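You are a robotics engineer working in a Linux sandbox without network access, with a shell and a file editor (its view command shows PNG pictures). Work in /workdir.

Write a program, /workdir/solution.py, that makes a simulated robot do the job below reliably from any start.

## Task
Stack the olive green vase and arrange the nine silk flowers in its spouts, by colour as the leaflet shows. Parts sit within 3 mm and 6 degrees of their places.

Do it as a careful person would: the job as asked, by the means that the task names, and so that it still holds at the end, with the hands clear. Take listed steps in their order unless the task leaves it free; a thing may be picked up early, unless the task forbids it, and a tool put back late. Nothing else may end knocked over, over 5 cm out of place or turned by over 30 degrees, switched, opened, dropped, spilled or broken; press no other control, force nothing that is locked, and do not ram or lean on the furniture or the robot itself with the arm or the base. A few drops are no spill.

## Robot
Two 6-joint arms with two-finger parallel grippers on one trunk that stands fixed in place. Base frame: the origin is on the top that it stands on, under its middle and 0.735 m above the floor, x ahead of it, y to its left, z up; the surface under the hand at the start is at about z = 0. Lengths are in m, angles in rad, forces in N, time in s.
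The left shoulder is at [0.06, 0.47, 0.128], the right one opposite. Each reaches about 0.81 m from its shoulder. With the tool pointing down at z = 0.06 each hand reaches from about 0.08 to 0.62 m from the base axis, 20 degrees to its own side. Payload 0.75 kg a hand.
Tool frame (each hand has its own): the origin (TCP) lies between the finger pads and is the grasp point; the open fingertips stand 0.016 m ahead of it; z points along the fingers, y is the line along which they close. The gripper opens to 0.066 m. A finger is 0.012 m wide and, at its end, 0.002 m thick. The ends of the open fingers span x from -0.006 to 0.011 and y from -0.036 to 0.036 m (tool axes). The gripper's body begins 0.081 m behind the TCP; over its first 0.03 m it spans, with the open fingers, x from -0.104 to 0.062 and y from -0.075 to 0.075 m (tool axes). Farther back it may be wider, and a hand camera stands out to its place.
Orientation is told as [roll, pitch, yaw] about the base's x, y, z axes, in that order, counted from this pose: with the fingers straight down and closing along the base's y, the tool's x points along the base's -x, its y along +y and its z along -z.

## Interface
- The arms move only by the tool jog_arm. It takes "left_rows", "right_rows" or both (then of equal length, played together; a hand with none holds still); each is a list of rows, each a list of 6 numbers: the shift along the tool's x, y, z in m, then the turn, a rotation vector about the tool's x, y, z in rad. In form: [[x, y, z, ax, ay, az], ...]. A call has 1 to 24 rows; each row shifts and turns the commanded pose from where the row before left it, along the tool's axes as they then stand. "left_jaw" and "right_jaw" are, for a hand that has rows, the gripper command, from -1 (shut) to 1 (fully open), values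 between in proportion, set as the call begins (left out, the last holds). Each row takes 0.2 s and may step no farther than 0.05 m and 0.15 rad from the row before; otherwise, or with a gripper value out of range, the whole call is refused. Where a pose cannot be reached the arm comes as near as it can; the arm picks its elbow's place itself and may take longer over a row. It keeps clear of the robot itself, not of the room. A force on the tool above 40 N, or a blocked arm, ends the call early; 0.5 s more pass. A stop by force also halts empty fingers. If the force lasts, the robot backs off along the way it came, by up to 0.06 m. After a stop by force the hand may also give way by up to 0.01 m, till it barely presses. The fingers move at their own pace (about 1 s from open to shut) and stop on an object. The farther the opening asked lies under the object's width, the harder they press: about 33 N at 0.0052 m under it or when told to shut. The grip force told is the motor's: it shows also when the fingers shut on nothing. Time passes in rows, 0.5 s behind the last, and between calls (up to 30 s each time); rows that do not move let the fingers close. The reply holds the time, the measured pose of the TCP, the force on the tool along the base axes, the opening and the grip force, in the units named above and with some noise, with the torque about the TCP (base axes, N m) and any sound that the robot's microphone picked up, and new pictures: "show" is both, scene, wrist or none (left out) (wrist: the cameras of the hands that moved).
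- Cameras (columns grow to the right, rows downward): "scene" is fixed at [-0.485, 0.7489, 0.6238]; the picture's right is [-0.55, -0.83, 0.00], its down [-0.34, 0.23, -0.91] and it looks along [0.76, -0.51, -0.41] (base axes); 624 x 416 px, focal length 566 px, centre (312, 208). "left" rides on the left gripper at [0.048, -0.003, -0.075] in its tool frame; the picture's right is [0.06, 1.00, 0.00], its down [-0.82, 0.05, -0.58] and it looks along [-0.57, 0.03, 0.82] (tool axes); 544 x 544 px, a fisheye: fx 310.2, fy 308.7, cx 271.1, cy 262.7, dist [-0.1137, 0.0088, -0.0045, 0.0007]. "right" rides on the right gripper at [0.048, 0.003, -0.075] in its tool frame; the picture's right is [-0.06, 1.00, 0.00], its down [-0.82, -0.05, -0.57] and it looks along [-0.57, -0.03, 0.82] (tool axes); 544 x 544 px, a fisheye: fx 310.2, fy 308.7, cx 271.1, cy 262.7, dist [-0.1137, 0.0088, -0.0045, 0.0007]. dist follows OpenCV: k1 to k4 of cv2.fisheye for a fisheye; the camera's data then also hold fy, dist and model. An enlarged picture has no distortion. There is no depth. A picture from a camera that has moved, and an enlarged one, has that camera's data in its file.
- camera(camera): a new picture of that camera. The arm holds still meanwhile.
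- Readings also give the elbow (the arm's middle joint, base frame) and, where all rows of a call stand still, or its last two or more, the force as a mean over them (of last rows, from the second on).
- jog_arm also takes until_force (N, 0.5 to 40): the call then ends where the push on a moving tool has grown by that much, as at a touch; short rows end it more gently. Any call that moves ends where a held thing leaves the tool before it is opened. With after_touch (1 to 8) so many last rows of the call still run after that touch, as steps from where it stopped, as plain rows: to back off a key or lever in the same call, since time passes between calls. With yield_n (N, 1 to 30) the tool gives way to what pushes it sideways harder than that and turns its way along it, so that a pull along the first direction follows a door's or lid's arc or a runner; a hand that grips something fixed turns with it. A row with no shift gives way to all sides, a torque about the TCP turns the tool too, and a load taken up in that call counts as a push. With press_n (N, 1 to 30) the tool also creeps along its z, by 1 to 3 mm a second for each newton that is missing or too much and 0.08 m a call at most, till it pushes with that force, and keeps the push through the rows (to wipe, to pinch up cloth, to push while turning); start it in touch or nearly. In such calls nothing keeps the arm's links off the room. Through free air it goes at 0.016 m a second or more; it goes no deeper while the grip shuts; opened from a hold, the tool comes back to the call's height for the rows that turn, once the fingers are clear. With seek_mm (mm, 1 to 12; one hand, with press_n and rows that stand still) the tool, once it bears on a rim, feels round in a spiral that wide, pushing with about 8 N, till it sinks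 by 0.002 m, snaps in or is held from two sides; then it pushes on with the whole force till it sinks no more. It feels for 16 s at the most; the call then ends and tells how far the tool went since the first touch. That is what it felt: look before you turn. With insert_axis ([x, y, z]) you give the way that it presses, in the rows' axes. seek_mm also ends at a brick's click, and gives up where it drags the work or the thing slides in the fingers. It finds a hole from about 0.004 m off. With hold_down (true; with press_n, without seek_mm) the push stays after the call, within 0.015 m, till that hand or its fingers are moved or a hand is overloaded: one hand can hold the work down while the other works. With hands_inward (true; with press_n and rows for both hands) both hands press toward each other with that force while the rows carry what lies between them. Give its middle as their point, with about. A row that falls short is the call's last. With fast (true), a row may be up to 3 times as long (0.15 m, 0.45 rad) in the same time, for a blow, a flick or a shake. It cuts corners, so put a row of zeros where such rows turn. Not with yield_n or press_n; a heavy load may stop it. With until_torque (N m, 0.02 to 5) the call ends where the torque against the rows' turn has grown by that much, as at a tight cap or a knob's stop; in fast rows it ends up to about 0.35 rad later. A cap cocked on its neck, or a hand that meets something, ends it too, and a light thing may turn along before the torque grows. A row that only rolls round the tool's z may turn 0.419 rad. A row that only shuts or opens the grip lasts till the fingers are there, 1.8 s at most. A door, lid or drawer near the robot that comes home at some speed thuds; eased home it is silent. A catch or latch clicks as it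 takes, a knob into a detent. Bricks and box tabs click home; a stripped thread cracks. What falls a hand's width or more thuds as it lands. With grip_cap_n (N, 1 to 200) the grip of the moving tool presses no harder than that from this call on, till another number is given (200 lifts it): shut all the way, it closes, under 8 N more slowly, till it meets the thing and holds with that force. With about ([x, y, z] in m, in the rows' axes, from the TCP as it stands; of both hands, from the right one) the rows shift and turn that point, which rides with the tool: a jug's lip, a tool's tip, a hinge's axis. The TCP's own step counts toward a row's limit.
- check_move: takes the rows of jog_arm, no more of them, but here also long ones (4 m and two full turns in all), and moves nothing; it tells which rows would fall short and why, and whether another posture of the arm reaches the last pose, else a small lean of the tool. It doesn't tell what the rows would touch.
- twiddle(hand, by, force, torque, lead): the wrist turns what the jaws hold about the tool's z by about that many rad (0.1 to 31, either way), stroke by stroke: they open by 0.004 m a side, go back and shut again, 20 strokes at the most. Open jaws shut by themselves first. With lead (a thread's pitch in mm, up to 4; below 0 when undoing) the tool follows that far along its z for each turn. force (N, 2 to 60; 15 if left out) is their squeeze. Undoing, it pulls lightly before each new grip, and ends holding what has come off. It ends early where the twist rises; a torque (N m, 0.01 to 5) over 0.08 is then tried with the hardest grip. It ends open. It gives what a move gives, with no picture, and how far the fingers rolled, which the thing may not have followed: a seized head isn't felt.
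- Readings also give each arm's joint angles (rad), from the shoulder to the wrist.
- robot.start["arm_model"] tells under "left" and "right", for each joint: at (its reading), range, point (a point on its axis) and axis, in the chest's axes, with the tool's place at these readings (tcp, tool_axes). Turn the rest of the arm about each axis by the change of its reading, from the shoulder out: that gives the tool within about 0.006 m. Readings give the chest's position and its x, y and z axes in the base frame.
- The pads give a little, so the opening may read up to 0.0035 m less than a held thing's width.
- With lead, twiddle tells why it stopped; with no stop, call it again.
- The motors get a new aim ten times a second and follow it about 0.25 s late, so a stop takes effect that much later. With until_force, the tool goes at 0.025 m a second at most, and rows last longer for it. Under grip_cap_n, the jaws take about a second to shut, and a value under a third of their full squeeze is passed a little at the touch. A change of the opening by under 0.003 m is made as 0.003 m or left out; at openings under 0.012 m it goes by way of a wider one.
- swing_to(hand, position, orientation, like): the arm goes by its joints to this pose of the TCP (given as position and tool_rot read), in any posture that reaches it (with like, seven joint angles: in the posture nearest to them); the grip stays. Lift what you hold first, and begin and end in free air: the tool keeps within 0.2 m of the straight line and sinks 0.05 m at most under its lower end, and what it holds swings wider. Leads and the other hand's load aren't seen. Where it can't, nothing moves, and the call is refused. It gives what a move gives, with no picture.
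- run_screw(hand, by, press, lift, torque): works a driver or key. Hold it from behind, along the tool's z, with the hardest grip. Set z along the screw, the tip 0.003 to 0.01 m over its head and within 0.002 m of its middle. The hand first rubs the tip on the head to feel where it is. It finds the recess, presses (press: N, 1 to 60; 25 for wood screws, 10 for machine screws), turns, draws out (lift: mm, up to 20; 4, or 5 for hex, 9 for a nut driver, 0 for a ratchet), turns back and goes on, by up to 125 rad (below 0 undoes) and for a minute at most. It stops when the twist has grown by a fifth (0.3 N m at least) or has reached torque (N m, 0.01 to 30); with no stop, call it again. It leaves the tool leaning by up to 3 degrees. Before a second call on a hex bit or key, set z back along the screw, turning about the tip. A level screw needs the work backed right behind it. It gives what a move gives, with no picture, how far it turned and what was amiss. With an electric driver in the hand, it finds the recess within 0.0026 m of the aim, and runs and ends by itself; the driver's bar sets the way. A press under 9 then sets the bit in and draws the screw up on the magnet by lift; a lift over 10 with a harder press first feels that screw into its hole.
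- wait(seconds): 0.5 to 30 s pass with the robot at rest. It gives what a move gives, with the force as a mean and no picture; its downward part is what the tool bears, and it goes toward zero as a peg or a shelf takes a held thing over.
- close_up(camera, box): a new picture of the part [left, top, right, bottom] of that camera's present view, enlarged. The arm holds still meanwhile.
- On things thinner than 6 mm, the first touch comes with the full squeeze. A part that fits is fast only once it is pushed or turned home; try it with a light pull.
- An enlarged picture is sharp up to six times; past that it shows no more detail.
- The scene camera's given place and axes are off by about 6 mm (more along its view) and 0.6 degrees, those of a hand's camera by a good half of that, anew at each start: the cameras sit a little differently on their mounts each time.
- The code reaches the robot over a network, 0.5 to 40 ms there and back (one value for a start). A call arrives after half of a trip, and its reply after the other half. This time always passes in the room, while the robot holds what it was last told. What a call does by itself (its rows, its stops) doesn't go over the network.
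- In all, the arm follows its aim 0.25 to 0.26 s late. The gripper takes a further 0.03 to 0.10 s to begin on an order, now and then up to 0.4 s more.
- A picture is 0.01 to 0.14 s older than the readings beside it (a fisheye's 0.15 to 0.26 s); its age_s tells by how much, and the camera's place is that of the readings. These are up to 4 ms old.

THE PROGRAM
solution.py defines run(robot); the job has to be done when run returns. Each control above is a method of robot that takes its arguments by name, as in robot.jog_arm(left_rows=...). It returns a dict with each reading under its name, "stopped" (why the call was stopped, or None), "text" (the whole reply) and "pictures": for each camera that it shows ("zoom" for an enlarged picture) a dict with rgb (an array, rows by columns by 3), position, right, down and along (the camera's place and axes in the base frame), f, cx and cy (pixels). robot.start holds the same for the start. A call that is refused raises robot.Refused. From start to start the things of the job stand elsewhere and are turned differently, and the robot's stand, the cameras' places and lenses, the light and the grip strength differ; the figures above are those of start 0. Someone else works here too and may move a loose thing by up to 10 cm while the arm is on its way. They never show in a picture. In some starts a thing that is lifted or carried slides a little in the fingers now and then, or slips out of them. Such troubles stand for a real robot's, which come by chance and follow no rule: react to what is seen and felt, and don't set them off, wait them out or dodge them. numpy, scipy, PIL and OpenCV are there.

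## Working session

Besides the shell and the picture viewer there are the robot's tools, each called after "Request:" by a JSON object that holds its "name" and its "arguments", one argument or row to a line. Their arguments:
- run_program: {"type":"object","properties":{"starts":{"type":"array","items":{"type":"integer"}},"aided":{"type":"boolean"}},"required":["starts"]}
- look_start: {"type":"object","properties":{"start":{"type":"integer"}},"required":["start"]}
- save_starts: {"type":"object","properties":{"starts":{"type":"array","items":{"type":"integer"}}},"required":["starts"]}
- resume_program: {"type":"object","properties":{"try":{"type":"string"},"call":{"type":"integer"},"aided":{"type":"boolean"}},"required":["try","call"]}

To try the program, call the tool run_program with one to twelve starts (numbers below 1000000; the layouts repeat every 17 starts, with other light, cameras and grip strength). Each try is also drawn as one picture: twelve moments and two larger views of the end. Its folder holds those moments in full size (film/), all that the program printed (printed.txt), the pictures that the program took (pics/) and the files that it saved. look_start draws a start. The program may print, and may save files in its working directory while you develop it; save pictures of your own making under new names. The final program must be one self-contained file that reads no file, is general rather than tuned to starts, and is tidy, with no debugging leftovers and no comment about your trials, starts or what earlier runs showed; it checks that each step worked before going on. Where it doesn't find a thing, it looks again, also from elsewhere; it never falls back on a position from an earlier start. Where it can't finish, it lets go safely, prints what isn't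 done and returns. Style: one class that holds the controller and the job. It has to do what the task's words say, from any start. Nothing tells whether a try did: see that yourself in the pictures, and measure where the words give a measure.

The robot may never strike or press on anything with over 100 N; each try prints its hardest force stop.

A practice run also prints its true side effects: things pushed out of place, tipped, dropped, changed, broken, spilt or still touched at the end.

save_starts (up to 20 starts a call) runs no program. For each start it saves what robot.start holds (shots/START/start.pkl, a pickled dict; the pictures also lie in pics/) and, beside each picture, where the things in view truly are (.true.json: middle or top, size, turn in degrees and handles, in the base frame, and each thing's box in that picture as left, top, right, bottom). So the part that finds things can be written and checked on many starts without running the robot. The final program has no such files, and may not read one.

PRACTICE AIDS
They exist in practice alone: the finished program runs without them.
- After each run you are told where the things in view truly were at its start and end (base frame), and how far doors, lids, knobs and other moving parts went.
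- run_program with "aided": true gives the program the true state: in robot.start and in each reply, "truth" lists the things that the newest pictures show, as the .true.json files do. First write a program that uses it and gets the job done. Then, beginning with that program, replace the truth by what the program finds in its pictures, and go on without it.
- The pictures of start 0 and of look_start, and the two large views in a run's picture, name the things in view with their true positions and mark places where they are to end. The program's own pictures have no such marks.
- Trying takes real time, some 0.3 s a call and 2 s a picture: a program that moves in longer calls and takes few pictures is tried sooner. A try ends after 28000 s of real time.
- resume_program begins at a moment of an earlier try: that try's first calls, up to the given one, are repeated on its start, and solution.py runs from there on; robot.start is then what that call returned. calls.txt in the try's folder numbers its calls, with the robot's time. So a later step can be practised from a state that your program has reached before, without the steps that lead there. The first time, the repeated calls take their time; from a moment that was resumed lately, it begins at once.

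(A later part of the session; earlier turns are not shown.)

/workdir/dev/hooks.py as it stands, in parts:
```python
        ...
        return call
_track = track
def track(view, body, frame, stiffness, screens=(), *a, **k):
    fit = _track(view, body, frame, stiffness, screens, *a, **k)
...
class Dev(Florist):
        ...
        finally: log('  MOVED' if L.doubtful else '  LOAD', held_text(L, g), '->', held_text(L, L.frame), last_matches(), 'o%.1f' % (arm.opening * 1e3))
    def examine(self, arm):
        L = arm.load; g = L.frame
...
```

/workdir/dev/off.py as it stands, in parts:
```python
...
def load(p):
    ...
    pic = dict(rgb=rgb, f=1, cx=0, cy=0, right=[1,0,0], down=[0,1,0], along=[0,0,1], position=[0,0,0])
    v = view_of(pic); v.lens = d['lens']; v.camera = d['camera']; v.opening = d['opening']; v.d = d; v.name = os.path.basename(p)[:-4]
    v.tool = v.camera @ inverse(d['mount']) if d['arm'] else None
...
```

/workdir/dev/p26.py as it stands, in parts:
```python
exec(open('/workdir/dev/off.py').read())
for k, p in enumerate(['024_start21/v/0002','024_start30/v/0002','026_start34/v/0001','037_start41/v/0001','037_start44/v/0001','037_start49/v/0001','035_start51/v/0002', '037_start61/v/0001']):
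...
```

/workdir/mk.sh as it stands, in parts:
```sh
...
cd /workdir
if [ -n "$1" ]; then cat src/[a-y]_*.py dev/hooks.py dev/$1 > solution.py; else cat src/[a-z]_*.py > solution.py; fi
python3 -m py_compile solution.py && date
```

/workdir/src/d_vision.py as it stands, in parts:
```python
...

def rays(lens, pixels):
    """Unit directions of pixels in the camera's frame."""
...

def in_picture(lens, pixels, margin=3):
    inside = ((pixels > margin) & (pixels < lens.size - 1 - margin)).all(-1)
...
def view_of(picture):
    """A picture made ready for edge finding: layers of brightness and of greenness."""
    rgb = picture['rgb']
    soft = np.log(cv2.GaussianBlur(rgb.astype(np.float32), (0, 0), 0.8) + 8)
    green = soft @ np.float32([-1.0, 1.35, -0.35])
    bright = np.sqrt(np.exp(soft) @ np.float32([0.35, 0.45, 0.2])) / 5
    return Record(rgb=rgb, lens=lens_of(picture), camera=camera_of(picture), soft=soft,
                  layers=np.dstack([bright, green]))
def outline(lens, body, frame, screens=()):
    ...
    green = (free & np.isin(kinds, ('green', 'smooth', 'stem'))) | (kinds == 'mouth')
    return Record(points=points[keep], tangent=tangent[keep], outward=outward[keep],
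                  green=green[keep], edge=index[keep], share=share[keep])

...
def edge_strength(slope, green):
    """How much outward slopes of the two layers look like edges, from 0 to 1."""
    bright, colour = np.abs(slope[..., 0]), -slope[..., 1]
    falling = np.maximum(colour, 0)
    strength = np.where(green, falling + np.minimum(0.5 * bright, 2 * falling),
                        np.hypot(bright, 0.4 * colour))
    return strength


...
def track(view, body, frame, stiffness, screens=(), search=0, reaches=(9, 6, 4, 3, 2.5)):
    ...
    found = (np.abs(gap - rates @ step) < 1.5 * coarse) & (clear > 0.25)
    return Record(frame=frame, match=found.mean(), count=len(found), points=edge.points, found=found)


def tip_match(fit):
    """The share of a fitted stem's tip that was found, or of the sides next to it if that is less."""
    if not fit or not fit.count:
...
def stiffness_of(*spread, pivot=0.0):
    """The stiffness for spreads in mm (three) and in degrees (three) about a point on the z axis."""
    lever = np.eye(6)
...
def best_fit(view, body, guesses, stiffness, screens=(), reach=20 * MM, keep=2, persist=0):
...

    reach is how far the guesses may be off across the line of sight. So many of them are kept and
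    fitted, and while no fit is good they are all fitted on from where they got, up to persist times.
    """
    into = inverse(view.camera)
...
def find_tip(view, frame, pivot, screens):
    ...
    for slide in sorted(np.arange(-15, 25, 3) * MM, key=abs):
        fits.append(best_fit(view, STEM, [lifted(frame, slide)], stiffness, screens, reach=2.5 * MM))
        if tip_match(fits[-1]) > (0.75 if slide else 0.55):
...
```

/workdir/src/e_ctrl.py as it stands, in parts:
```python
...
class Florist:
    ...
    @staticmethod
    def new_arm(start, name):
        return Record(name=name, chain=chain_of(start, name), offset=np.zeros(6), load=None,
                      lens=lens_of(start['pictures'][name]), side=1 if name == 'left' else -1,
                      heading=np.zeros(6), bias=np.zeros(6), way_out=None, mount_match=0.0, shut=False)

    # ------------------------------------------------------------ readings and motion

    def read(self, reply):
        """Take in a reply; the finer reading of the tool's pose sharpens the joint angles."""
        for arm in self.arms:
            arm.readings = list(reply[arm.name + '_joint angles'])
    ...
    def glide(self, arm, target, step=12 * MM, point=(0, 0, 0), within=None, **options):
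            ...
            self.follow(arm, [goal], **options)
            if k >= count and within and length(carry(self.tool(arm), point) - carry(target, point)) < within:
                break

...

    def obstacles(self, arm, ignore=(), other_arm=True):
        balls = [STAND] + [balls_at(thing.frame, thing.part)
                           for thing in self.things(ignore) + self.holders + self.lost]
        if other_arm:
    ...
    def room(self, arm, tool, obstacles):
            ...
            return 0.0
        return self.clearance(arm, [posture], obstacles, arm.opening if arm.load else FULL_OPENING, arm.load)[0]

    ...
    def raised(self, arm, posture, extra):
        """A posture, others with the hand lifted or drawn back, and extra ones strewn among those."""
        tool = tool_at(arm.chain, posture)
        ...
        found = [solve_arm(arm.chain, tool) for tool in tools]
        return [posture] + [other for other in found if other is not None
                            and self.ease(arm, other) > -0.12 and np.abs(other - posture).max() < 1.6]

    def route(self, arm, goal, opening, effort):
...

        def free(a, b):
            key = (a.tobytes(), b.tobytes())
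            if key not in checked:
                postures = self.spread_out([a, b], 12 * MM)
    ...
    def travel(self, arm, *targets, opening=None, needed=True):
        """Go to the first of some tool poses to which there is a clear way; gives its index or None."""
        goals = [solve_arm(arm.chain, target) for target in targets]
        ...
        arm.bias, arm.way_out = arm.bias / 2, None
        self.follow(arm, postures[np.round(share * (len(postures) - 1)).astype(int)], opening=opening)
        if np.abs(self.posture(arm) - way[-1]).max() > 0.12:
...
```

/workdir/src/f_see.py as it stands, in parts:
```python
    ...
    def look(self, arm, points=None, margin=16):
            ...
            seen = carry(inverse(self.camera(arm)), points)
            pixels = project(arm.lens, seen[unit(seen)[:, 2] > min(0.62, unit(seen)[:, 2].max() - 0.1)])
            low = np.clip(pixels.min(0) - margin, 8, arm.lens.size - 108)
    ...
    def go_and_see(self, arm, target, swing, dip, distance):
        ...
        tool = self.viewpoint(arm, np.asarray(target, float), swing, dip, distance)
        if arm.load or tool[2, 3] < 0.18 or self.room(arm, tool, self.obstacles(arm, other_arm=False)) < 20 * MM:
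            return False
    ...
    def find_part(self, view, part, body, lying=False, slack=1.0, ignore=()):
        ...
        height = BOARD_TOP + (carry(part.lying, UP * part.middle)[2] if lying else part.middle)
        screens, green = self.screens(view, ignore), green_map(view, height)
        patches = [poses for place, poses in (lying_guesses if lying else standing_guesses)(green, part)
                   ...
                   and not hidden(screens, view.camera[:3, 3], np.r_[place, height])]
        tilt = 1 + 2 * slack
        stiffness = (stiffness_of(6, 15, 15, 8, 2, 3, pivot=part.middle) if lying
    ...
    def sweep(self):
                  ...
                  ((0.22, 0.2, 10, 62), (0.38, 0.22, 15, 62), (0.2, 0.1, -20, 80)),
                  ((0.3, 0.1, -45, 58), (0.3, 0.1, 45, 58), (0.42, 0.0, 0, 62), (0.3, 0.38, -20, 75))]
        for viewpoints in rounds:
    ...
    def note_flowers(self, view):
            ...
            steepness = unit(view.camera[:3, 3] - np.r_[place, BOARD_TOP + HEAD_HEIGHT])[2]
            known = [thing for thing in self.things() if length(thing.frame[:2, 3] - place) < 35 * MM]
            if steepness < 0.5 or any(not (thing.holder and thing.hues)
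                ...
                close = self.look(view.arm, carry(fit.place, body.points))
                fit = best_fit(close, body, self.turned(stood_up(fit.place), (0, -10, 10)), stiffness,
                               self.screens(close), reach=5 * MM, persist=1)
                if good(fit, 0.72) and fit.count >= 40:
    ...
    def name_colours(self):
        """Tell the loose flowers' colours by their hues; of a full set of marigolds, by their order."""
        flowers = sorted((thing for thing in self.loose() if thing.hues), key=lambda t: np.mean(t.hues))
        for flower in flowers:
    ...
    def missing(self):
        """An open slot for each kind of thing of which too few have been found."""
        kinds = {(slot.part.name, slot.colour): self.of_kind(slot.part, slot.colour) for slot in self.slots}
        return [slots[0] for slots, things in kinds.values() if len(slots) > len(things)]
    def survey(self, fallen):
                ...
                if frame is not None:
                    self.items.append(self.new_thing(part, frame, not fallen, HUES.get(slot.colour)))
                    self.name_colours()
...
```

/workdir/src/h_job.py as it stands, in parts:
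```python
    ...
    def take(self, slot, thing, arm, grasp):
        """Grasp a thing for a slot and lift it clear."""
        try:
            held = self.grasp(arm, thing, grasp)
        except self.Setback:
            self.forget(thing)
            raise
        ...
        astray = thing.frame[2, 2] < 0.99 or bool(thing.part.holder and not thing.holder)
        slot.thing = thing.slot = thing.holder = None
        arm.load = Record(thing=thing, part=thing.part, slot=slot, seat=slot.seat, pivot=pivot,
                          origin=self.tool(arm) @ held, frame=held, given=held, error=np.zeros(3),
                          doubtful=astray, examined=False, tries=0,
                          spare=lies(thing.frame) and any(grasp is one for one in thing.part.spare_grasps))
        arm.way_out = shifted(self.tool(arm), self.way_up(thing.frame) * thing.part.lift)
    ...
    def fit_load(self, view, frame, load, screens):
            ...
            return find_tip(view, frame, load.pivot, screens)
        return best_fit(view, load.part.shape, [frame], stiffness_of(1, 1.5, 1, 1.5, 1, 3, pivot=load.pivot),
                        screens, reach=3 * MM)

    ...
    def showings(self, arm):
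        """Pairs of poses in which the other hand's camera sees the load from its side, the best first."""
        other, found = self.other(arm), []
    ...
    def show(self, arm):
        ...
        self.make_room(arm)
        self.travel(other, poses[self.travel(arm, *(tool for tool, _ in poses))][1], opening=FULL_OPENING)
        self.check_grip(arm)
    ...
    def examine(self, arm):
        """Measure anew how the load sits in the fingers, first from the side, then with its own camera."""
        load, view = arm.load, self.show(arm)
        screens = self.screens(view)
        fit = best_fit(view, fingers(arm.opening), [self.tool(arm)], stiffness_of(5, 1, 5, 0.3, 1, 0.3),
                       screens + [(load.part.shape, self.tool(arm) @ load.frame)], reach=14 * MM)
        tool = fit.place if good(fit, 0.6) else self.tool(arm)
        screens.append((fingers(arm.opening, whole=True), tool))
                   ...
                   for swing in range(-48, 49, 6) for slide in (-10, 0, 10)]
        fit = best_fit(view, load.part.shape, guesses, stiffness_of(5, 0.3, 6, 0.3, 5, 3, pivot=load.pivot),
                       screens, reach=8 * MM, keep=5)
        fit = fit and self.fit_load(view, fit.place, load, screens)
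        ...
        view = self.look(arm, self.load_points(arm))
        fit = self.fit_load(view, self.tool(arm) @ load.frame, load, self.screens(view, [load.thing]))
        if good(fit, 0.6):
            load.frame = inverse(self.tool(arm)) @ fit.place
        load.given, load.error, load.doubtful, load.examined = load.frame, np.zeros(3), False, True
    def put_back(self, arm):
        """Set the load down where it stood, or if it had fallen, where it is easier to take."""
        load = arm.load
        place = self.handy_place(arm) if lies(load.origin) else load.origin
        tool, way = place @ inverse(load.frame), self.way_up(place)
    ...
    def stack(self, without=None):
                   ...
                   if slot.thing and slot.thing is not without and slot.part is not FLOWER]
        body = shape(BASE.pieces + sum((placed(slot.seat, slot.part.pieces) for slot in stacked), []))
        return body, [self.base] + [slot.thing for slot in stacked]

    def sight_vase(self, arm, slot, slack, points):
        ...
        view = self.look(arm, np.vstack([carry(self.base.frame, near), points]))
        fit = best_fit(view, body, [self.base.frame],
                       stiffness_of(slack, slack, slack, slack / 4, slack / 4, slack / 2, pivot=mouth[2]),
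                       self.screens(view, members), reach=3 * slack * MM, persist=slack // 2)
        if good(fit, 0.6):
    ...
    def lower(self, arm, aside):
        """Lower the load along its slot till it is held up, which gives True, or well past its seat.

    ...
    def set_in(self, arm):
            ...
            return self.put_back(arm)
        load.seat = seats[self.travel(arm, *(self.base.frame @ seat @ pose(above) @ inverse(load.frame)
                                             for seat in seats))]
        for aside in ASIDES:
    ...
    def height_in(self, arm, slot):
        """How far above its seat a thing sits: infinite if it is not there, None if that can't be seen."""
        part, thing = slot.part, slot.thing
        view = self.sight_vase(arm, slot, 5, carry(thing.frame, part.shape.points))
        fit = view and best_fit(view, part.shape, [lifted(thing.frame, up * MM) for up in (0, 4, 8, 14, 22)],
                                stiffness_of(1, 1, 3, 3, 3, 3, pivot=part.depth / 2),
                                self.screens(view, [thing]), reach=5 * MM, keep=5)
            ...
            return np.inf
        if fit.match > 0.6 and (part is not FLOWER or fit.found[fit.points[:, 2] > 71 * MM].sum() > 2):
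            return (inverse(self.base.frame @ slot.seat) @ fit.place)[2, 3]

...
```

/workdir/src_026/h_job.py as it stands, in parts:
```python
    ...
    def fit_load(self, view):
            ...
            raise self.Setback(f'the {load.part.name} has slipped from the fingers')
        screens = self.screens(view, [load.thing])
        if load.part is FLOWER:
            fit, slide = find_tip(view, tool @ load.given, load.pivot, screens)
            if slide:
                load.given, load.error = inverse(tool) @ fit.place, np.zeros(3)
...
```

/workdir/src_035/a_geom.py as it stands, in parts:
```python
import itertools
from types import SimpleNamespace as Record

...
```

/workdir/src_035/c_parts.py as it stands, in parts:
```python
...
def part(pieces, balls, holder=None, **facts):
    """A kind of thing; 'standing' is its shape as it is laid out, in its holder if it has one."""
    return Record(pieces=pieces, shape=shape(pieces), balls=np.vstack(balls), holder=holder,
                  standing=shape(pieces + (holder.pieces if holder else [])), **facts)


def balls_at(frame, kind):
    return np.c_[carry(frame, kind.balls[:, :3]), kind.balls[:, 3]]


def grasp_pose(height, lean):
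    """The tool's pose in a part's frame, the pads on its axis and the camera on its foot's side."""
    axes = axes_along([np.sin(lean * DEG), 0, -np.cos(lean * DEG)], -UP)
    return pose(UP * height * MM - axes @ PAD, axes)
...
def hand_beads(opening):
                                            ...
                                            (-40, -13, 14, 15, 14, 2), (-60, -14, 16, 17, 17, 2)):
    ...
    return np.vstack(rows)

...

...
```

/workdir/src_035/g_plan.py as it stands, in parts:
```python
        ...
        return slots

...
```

```bash
cd /workdir && cp -r src src_038 && python3 - <<'EOF'
exec(open('/workdir/dev/ed.py').read())
A,B,C,D,E,F,G,H,I=['src/%s.py'%n for n in 'a_geom b_shape c_parts d_vision e_ctrl f_see g_plan h_job i_main'.split()]
sub(A,'import itertools\n','''"""Stack the spouted vase and arrange the nine silk flowers in it, as the leaflet shows.

The parts are found by fitting their outlines to pictures from the hands' cameras. The arms'
readings are too coarse for the fits, so every grasp and every insertion is steered by such
pictures, and each step is checked before the next one begins. Poses are 4 x 4 matrices; a
part's own frame has its origin at its foot and its z along its axis.
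"""
import itertools
''')
# parts
sub(C,'''    """A kind of thing; 'standing' is its shape as it is laid out, in its holder if it has one."""
''','''    """A kind of thing; 'standing' is its shape as it is laid out, in its holder if it has one.

    The facts are
    middle, width, patch: the height and radius of its bulk, and the radius of its green core;
    depth, play: how far it goes into its slot, and how far off it may be over the mouth;
    around: how much of the vase around that mouth is looked at;
    grasps, spins: the tool's poses on it, and the turns about its axis that leave it the same;
    thickness, opening: its width in the fingers, and theirs before they shut;
    approach, lift: how far the hand comes in straight, and how far it then lifts;
    lying, low_grasps, spare_grasps: its pose when it has fallen over, and the grasps for that.
    """
''')
sub(C,'''            rows.append(beads((x0, side * (half + y), z), (x1, side * (half + y), z), radius, count))
''','''            y = side * (half + y)
            rows.append(beads((x0, y, z), (x1, y, z), radius, count))
''')
between(C,"            name='vase tier'","STEM = shape",'''            name='vase tier', middle=50 * MM, width=35 * MM, patch=28 * MM,
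            depth=14 * MM, play=0.8 * MM, around=85 * MM,
            grasps=[grasp_pose(63, lean) for lean in (6, 10)], spins=range(0, 360, 90),
            thickness=31 * MM, opening=42 * MM, approach=55 * MM, lift=30 * MM, lying=None)
NECK = part([(lathe([(15.1, 16.27), (27.8, 16.27), (38.6, 7.6)], 28), 'green'),
             (lathe([(0, 9.6), (15.3, 9.6)], 28), 'green')] + spout(NECK_MOUTH, 42),
            [beads((0, 0, 10), (0, 0, 23), 17, 2), spout_beads([NECK_MOUTH])], NECK_HOLDER,
            name='vase neck', middle=35 * MM, width=18 * MM, patch=11.5 * MM,
            depth=15.1 * MM, play=0.8 * MM, around=55 * MM,
            grasps=[grasp_pose(58, lean) for lean in (8, 14)], spins=range(0, 360, 15),
            thickness=14 * MM, opening=40 * MM, approach=45 * MM, lift=35 * MM,
            lying=lying_pose(17.5, -4, 28), spare_grasps=spare_grasps(55, 8),
            low_grasps=[grasp_pose(50, lean) for lean in (58, 70, 80)])
FLOWER = part([(lathe([(0, 1.6), (3, 2.88), (70, 2.88)]), 'stem'),
               (lathe([(70, 2.88), (77, 5.8)]), 'smooth'),
               (lathe([(78, 5), (88, 10), (100, 8)], 8), 'green'),
               (lathe([(77, 5.9), (92, 15), (104, 22), (113, 17)], 12), 'mute')],
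              [beads((0, 0, 3), (0, 0, 78), 5, 9), beads((0, 0, 103), (0, 0, 103), 23, 1)],
              FLOWER_HOLDER, name='flower', middle=60 * MM, width=13 * MM,
              depth=35 * MM, play=1.8 * MM, around=45 * MM,
              grasps=[grasp_pose(62, 58)], spins=range(0, 360, 10),
              thickness=5.5 * MM, opening=28 * MM, approach=45 * MM, lift=48 * MM,
              lying=lying_pose(2.7, 10, 50), spare_grasps=spare_grasps(62, 45),
              low_grasps=[grasp_pose(62, 58)])
''')
sub(C,"STAND = np.vstack","# The robot's own trunk.\nSTAND = np.vstack")
# vision
between(D,"def rays(","def in_picture(","")
sub(D,'''    rgb = picture['rgb']
    soft = np.log(cv2.GaussianBlur(rgb.astype(np.float32), (0, 0), 0.8) + 8)''','''    soft = np.log(cv2.GaussianBlur(picture['rgb'].astype(np.float32), (0, 0), 0.8) + 8)''')
sub(D,"Record(rgb=rgb, lens=","Record(lens=")
sub(D,'''    return Record(points=points[keep], tangent=tangent[keep], outward=outward[keep],
                  green=green[keep], edge=index[keep], share=share[keep])''','''    return Record(points=points[keep], tangent=tangent[keep], outward=outward[keep],
                  green=green[keep])''')
sub(D,'''    """How much outward slopes of the two layers look like edges, from 0 to 1."""''','''    """How much outward slopes of the two layers look like edges, or like those of green things."""''')
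sub(D,'''    strength = np.where(green, falling + np.minimum(0.5 * bright, 2 * falling),
                        np.hypot(bright, 0.4 * colour))
    return strength
''','''    return np.where(green, falling + np.minimum(0.5 * bright, 2 * falling),
                    np.hypot(bright, 0.4 * colour))
''')
sub(D,"    return Record(frame=frame, match=found.mean(), count=len(found), points=edge.points, found=found)","    return Record(frame=frame, match=found.mean(), count=len(found), points=edge.points,\n                  found=found)")
sub(D,'"""The share of a fitted stem\'s tip that was found, or of the sides next to it if that is less."""','"""The share of a fitted stem\'s tip that was found, or of the sides next to it if less."""')
sub(D,'"""The stiffness for spreads in mm (three) and in degrees (three) about a point on the z axis."""','"""The stiffness for three spreads in mm and three in degrees about a point on the z axis."""')
sub(D,'''    reach is how far the guesses may be off across the line of sight. So many of them are kept and
    fitted, and while no fit is good they are all fitted on from where they got, up to persist times.
''','''    reach is how far the guesses may be off across the line of sight, and keep how many of them
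    are fitted. While no fit is good, they are fitted on from where they got, up to persist times.
''')
sub(D,"        fits.append(best_fit(view, STEM, [lifted(frame, slide)], stiffness, screens, reach=2.5 * MM))","        fits.append(best_fit(view, STEM, [lifted(frame, slide)], stiffness, screens, 2.5 * MM))")
# controller
sub(E,'''    def new_arm(start, name):
        return Record(name=name, chain=chain_of(start, name), offset=np.zeros(6), load=None,
                      lens=lens_of(start['pictures'][name]), side=1 if name == 'left' else -1,
                      heading=np.zeros(6), bias=np.zeros(6), way_out=None, mount_match=0.0, shut=False)''','''    def new_arm(start, name):
        """What is known of an arm.

        For each joint, offset is its true angle less its reading, heading the way it last turned
        and bias what its command needs beyond that. way_out is the pose to draw back to.
        """
        return Record(name=name, side=1 if name == 'left' else -1, chain=chain_of(start, name),
                      lens=lens_of(start['pictures'][name]), mount_match=0.0,
                      offset=np.zeros(6), heading=np.zeros(6), bias=np.zeros(6),
                      load=None, shut=False, way_out=None)''')
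sub(E,"            if k >= count and within and length(carry(self.tool(arm), point) - carry(target, point)) < within:\n","            miss = length(carry(self.tool(arm), point) - carry(target, point))\n            if k >= count and within and miss < within:\n")
sub(E,"        return self.clearance(arm, [posture], obstacles, arm.opening if arm.load else FULL_OPENING, arm.load)[0]","        opening = arm.opening if arm.load else FULL_OPENING\n        return self.clearance(arm, [posture], obstacles, opening, arm.load)[0]")
sub(E,'"""A posture, others with the hand lifted or drawn back, and extra ones strewn among those."""','"""A posture, some with the hand lifted or drawn back, and extra ones strewn about."""')
sub(E,'''        return [posture] + [other for other in found if other is not None
                            and self.ease(arm, other) > -0.12 and np.abs(other - posture).max() < 1.6]''','''        return [posture] + [other for other in found
                            if other is not None and self.ease(arm, other) > -0.12
                            and np.abs(other - posture).max() < 1.6]''')
sub(E,'"""Go to the first of some tool poses to which there is a clear way; gives its index or None."""','"""Go to the first of some tool poses that has a clear way to it; its index, or None."""')
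sub(E,"        self.follow(arm, postures[np.round(share * (len(postures) - 1)).astype(int)], opening=opening)","        eased = postures[np.round(share * (len(postures) - 1)).astype(int)]\n        self.follow(arm, eased, opening=opening)")
sub(E,"    def obstacles(self, arm, ignore=(), other_arm=True):\n","    def obstacles(self, arm, ignore=(), other_arm=True):\n        \"\"\"Balls that cover what an arm has to keep clear of.\"\"\"\n")
sub(E,"        def free(a, b):\n","        def free(a, b):\n            \"\"\"Whether a stretch is clear; near the way's ends it may be as tight as they are.\"\"\"\n")
# seeing
sub(F,"            pixels = project(arm.lens, seen[unit(seen)[:, 2] > min(0.62, unit(seen)[:, 2].max() - 0.1)])","            ahead = unit(seen)[:, 2]\n            pixels = project(arm.lens, seen[ahead > min(0.62, ahead.max() - 0.1)])")
sub(F,"        if arm.load or tool[2, 3] < 0.18 or self.room(arm, tool, self.obstacles(arm, other_arm=False)) < 20 * MM:","        room = self.room(arm, tool, self.obstacles(arm, other_arm=False))\n        if arm.load or tool[2, 3] < 0.18 or room < 20 * MM:")
between(F,"        screens, green = self.screens(view, ignore), green_map(view, height)","        tilt = 1 + 2 * slack",'''        screens = self.screens(view, ignore)
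        guesses = (lying_guesses if lying else standing_guesses)(green_map(view, height), part)
        patches = [poses for place, poses in guesses
                   if all(length(place - thing.frame[:2, 3]) - thing.part.width
                          > (not lying) * part.width for thing in self.things(ignore))
                   and not hidden(screens, view.camera[:3, 3], np.r_[place, height])]
''')
sub(F,"                  ((0.3, 0.1, -45, 58), (0.3, 0.1, 45, 58), (0.42, 0.0, 0, 62), (0.3, 0.38, -20, 75))]","                  ((0.3, 0.1, -45, 58), (0.3, 0.1, 45, 58), (0.42, 0, 0, 62), (0.3, 0.38, -20, 75))]")
sub(F,"            known = [thing for thing in self.things() if length(thing.frame[:2, 3] - place) < 35 * MM]","            known = [one for one in self.things() if length(one.frame[:2, 3] - place) < 35 * MM]")
sub(F,'''                fit = best_fit(close, body, self.turned(stood_up(fit.place), (0, -10, 10)), stiffness,
                               self.screens(close), reach=5 * MM, persist=1)''','''                fit = best_fit(close, body, self.turned(stood_up(fit.place), (0, -10, 10)),
                               stiffness, self.screens(close), reach=5 * MM, persist=1)''')
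sub(F,'''        """Tell the loose flowers' colours by their hues; of a full set of marigolds, by their order."""
        flowers = sorted((thing for thing in self.loose() if thing.hues), key=lambda t: np.mean(t.hues))''','''        """Tell the loose flowers' colours by their hues; a full set of marigolds, by rank."""
        flowers = sorted((thing for thing in self.loose() if thing.hues),
                         key=lambda flower: np.mean(flower.hues))''')
sub(F,"        kinds = {(slot.part.name, slot.colour): self.of_kind(slot.part, slot.colour) for slot in self.slots}","        kinds = {self.name_of(slot): self.of_kind(slot.part, slot.colour) for slot in self.slots}")
sub(F,"                    self.items.append(self.new_thing(part, frame, not fallen, HUES.get(slot.colour)))","                    hue = HUES.get(slot.colour)\n                    self.items.append(self.new_thing(part, frame, not fallen, hue))")
# planning
sub(G,'''            slots.append(Record(step=step, after=after, seat=lifted(mouth, -part.depth), rest=rest,
                                part=part, colour=colour, thing=None, arm=None, checked=False, redone=0))''','''            slots.append(Record(step=step, after=after, seat=lifted(mouth, -part.depth), rest=rest,
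                                part=part, colour=colour, thing=None, arm=None, checked=False,
                                redone=0))''')
sub(G,'''        gap = self.clearance(arm, postures, obstacles, opening, floor=floor).min() if ease > 0 else 0
        if gap < 2 * MM:''','''        gap = ease > 0 and self.clearance(arm, postures, obstacles, opening, floor=floor).min()
        if gap < 2 * MM:''')
between(G,"        takes = [[top_worth(self.spins_to_take(arm, thing, grasp, later=True))","        worths = ",'''        takes = [[top_worth(self.spins_to_take(arm, thing, grasp, later=True))
                  for arm, grasp in ways] for thing in things]
        sets = [[top_worth(self.spins_to_set(arm, slot, grasp))
                 for arm, grasp in ways] for slot in slots]
''')
sub(G,'''                worth = top_worth(self.spins_to_set(arm, slot, grasp, thing)) - 8 * (slot.arm is not arm)
                yield max(takes) + worth, slot, thing, arm, grasp''','''                worth = max(takes) + top_worth(self.spins_to_set(arm, slot, grasp, thing))
                yield worth - 8 * (slot.arm is not arm), slot, thing, arm, grasp''')
sub(G,'"""The easiest move of the next step, or while that is blocked, of the last that can be done."""','"""The easiest move of the next step, or while that is blocked, of a later one."""')
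sub(G,"        places = [(a.frame[:2, 3] + b.frame[:2, 3]) / 2 for a, b in itertools.combinations(self.holders, 2)]","        places = [(a.frame[:2, 3] + b.frame[:2, 3]) / 2\n                  for a, b in itertools.combinations(self.holders, 2)]")
sub(G,"            for worth, spin in self.spins(arm, load.part, frame, inverse(load.frame), obstacles)[:1]:","            options_here = self.spins(arm, load.part, frame, inverse(load.frame), obstacles)\n            for worth, spin in options_here[:1]:")
# job
sub(H,'''        slot.thing = thing.slot = thing.holder = None
''','''        spare = lies(thing.frame) and any(grasp is one for one in thing.part.spare_grasps)
        slot.thing = thing.slot = thing.holder = None
''')
sub(H,'''                          doubtful=astray, examined=False, tries=0,
                          spare=lies(thing.frame) and any(grasp is one for one in thing.part.spare_grasps))''','''                          doubtful=astray, examined=False, spare=spare, tries=0)''')
sub(H,'''        """Grasp a thing for a slot and lift it clear."""''','''        """Grasp a thing for a slot and lift it clear.

        The load's frame is its pose in the tool's frame as last seen, given is the one that later
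        pictures are held against, and error is what touching has shown its foot to be off by.
        """''')
sub(H,'''        return best_fit(view, load.part.shape, [frame], stiffness_of(1, 1.5, 1, 1.5, 1, 3, pivot=load.pivot),
                        screens, reach=3 * MM)''','''        stiffness = stiffness_of(1, 1.5, 1, 1.5, 1, 3, pivot=load.pivot)
        return best_fit(view, load.part.shape, [frame], stiffness, screens, reach=3 * MM)''')
sub(H,'"""Pairs of poses in which the other hand\'s camera sees the load from its side, the best first."""','"""Pairs of poses in which the other hand\'s camera sees the load\'s side, the best first."""')
between(H,"        self.travel(other, poses[self.travel(arm,","    def examine(",'''        _, viewer = poses[self.travel(arm, *(tool for tool, _ in poses))]
        self.travel(other, viewer, opening=FULL_OPENING)
        self.check_grip(arm)
        tips = carry(self.tool(arm), fingers(arm.opening).points)
        return self.look(other, np.vstack([self.load_points(arm), tips]), margin=35)

''')
sub(H,'"""Measure anew how the load sits in the fingers, first from the side, then with its own camera."""','"""Measure anew how the load sits in the fingers: from the side, then from its own hand."""')
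sub(H,'''        fit = best_fit(view, fingers(arm.opening), [self.tool(arm)], stiffness_of(5, 1, 5, 0.3, 1, 0.3),
                       screens + [(load.part.shape, self.tool(arm) @ load.frame)], reach=14 * MM)''','''        fit = best_fit(view, fingers(arm.opening), [self.tool(arm)],
                       stiffness_of(5, 1, 5, 0.3, 1, 0.3),
                       screens + [(load.part.shape, self.tool(arm) @ load.frame)], reach=14 * MM)''')
sub(H,'''        fit = best_fit(view, load.part.shape, guesses, stiffness_of(5, 0.3, 6, 0.3, 5, 3, pivot=load.pivot),
                       screens, reach=8 * MM, keep=5)''','''        stiffness = stiffness_of(5, 0.3, 6, 0.3, 5, 3, pivot=load.pivot)
        fit = best_fit(view, load.part.shape, guesses, stiffness, screens, reach=8 * MM, keep=5)''')
sub(H,"        fit = self.fit_load(view, self.tool(arm) @ load.frame, load, self.screens(view, [load.thing]))\n        if good(fit, 0.6):\n            load.frame = inverse(self.tool(arm))","        screens = self.screens(view, [load.thing])\n        fit = self.fit_load(view, self.tool(arm) @ load.frame, load, screens)\n        if good(fit, 0.6):\n            load.frame = inverse(self.tool(arm))")
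sub(H,'''        body = shape(BASE.pieces + sum((placed(slot.seat, slot.part.pieces) for slot in stacked), []))
        return body, [self.base]''','''        pieces = sum((placed(slot.seat, slot.part.pieces) for slot in stacked), BASE.pieces)
        return shape(pieces), [self.base]''')
sub(H,'''        fit = best_fit(view, body, [self.base.frame],
                       stiffness_of(slack, slack, slack, slack / 4, slack / 4, slack / 2, pivot=mouth[2]),
                       self.screens(view, members), reach=3 * slack * MM, persist=slack // 2)''','''        stiffness = stiffness_of(*slack * np.array([1, 1, 1, 0.25, 0.25, 0.5]), pivot=mouth[2])
        fit = best_fit(view, body, [self.base.frame], stiffness, self.screens(view, members),
                       reach=3 * slack * MM, persist=slack // 2)''')
sub(H,'"""Lower the load along its slot till it is held up, which gives True, or well past its seat.','"""Lower the load along its slot till it is held up (True) or well past its seat (False).')
sub(H,'''        load.seat = seats[self.travel(arm, *(self.base.frame @ seat @ pose(above) @ inverse(load.frame)
                                             for seat in seats))]''','''        tools = [self.base.frame @ seat @ pose(above) @ inverse(load.frame) for seat in seats]
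        load.seat = seats[self.travel(arm, *tools)]''')
sub(H,'''        load = arm.load
        at_slot = length(self.foot(arm)[:2]) < 15 * MM and self.foot(arm)[2] < load.part.depth + 35 * MM''','''        load, foot = arm.load, self.foot(arm)
        at_slot = length(foot[:2]) < 15 * MM and foot[2] < load.part.depth + 35 * MM''')
sub(H,'"""How far above its seat a thing sits: infinite if it is not there, None if that can\'t be seen."""','"""How far above its seat a thing sits: infinite if it is gone, None if it is hidden."""')
sub(H,'''        fit = view and best_fit(view, part.shape, [lifted(thing.frame, up * MM) for up in (0, 4, 8, 14, 22)],
''','''        guesses = [lifted(thing.frame, up * MM) for up in (0, 4, 8, 14, 22)]
        fit = view and best_fit(view, part.shape, guesses,
''')
sub(H,'''        if fit.match > 0.6 and (part is not FLOWER or fit.found[fit.points[:, 2] > 71 * MM].sum() > 2):
''','''        sees_height = part is not FLOWER or fit.found[fit.points[:, 2] > 71 * MM].sum() > 2
        if fit.match > 0.6 and sees_height:
''')
sub('dev/hooks.py','_track = track\n','_view_of = view_of\ndef view_of(p):\n    v = _view_of(p); v.rgb = p["rgb"]; return v\n_track = track\n')
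sub('dev/off.py',"v = view_of(pic); ","v = view_of(pic); v.rgb = rgb; ")
EOF
awk 'length>100 {print FILENAME":"FNR": "$0}' src/*.py; ./mk.sh t5.py
```

```text
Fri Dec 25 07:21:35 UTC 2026
```

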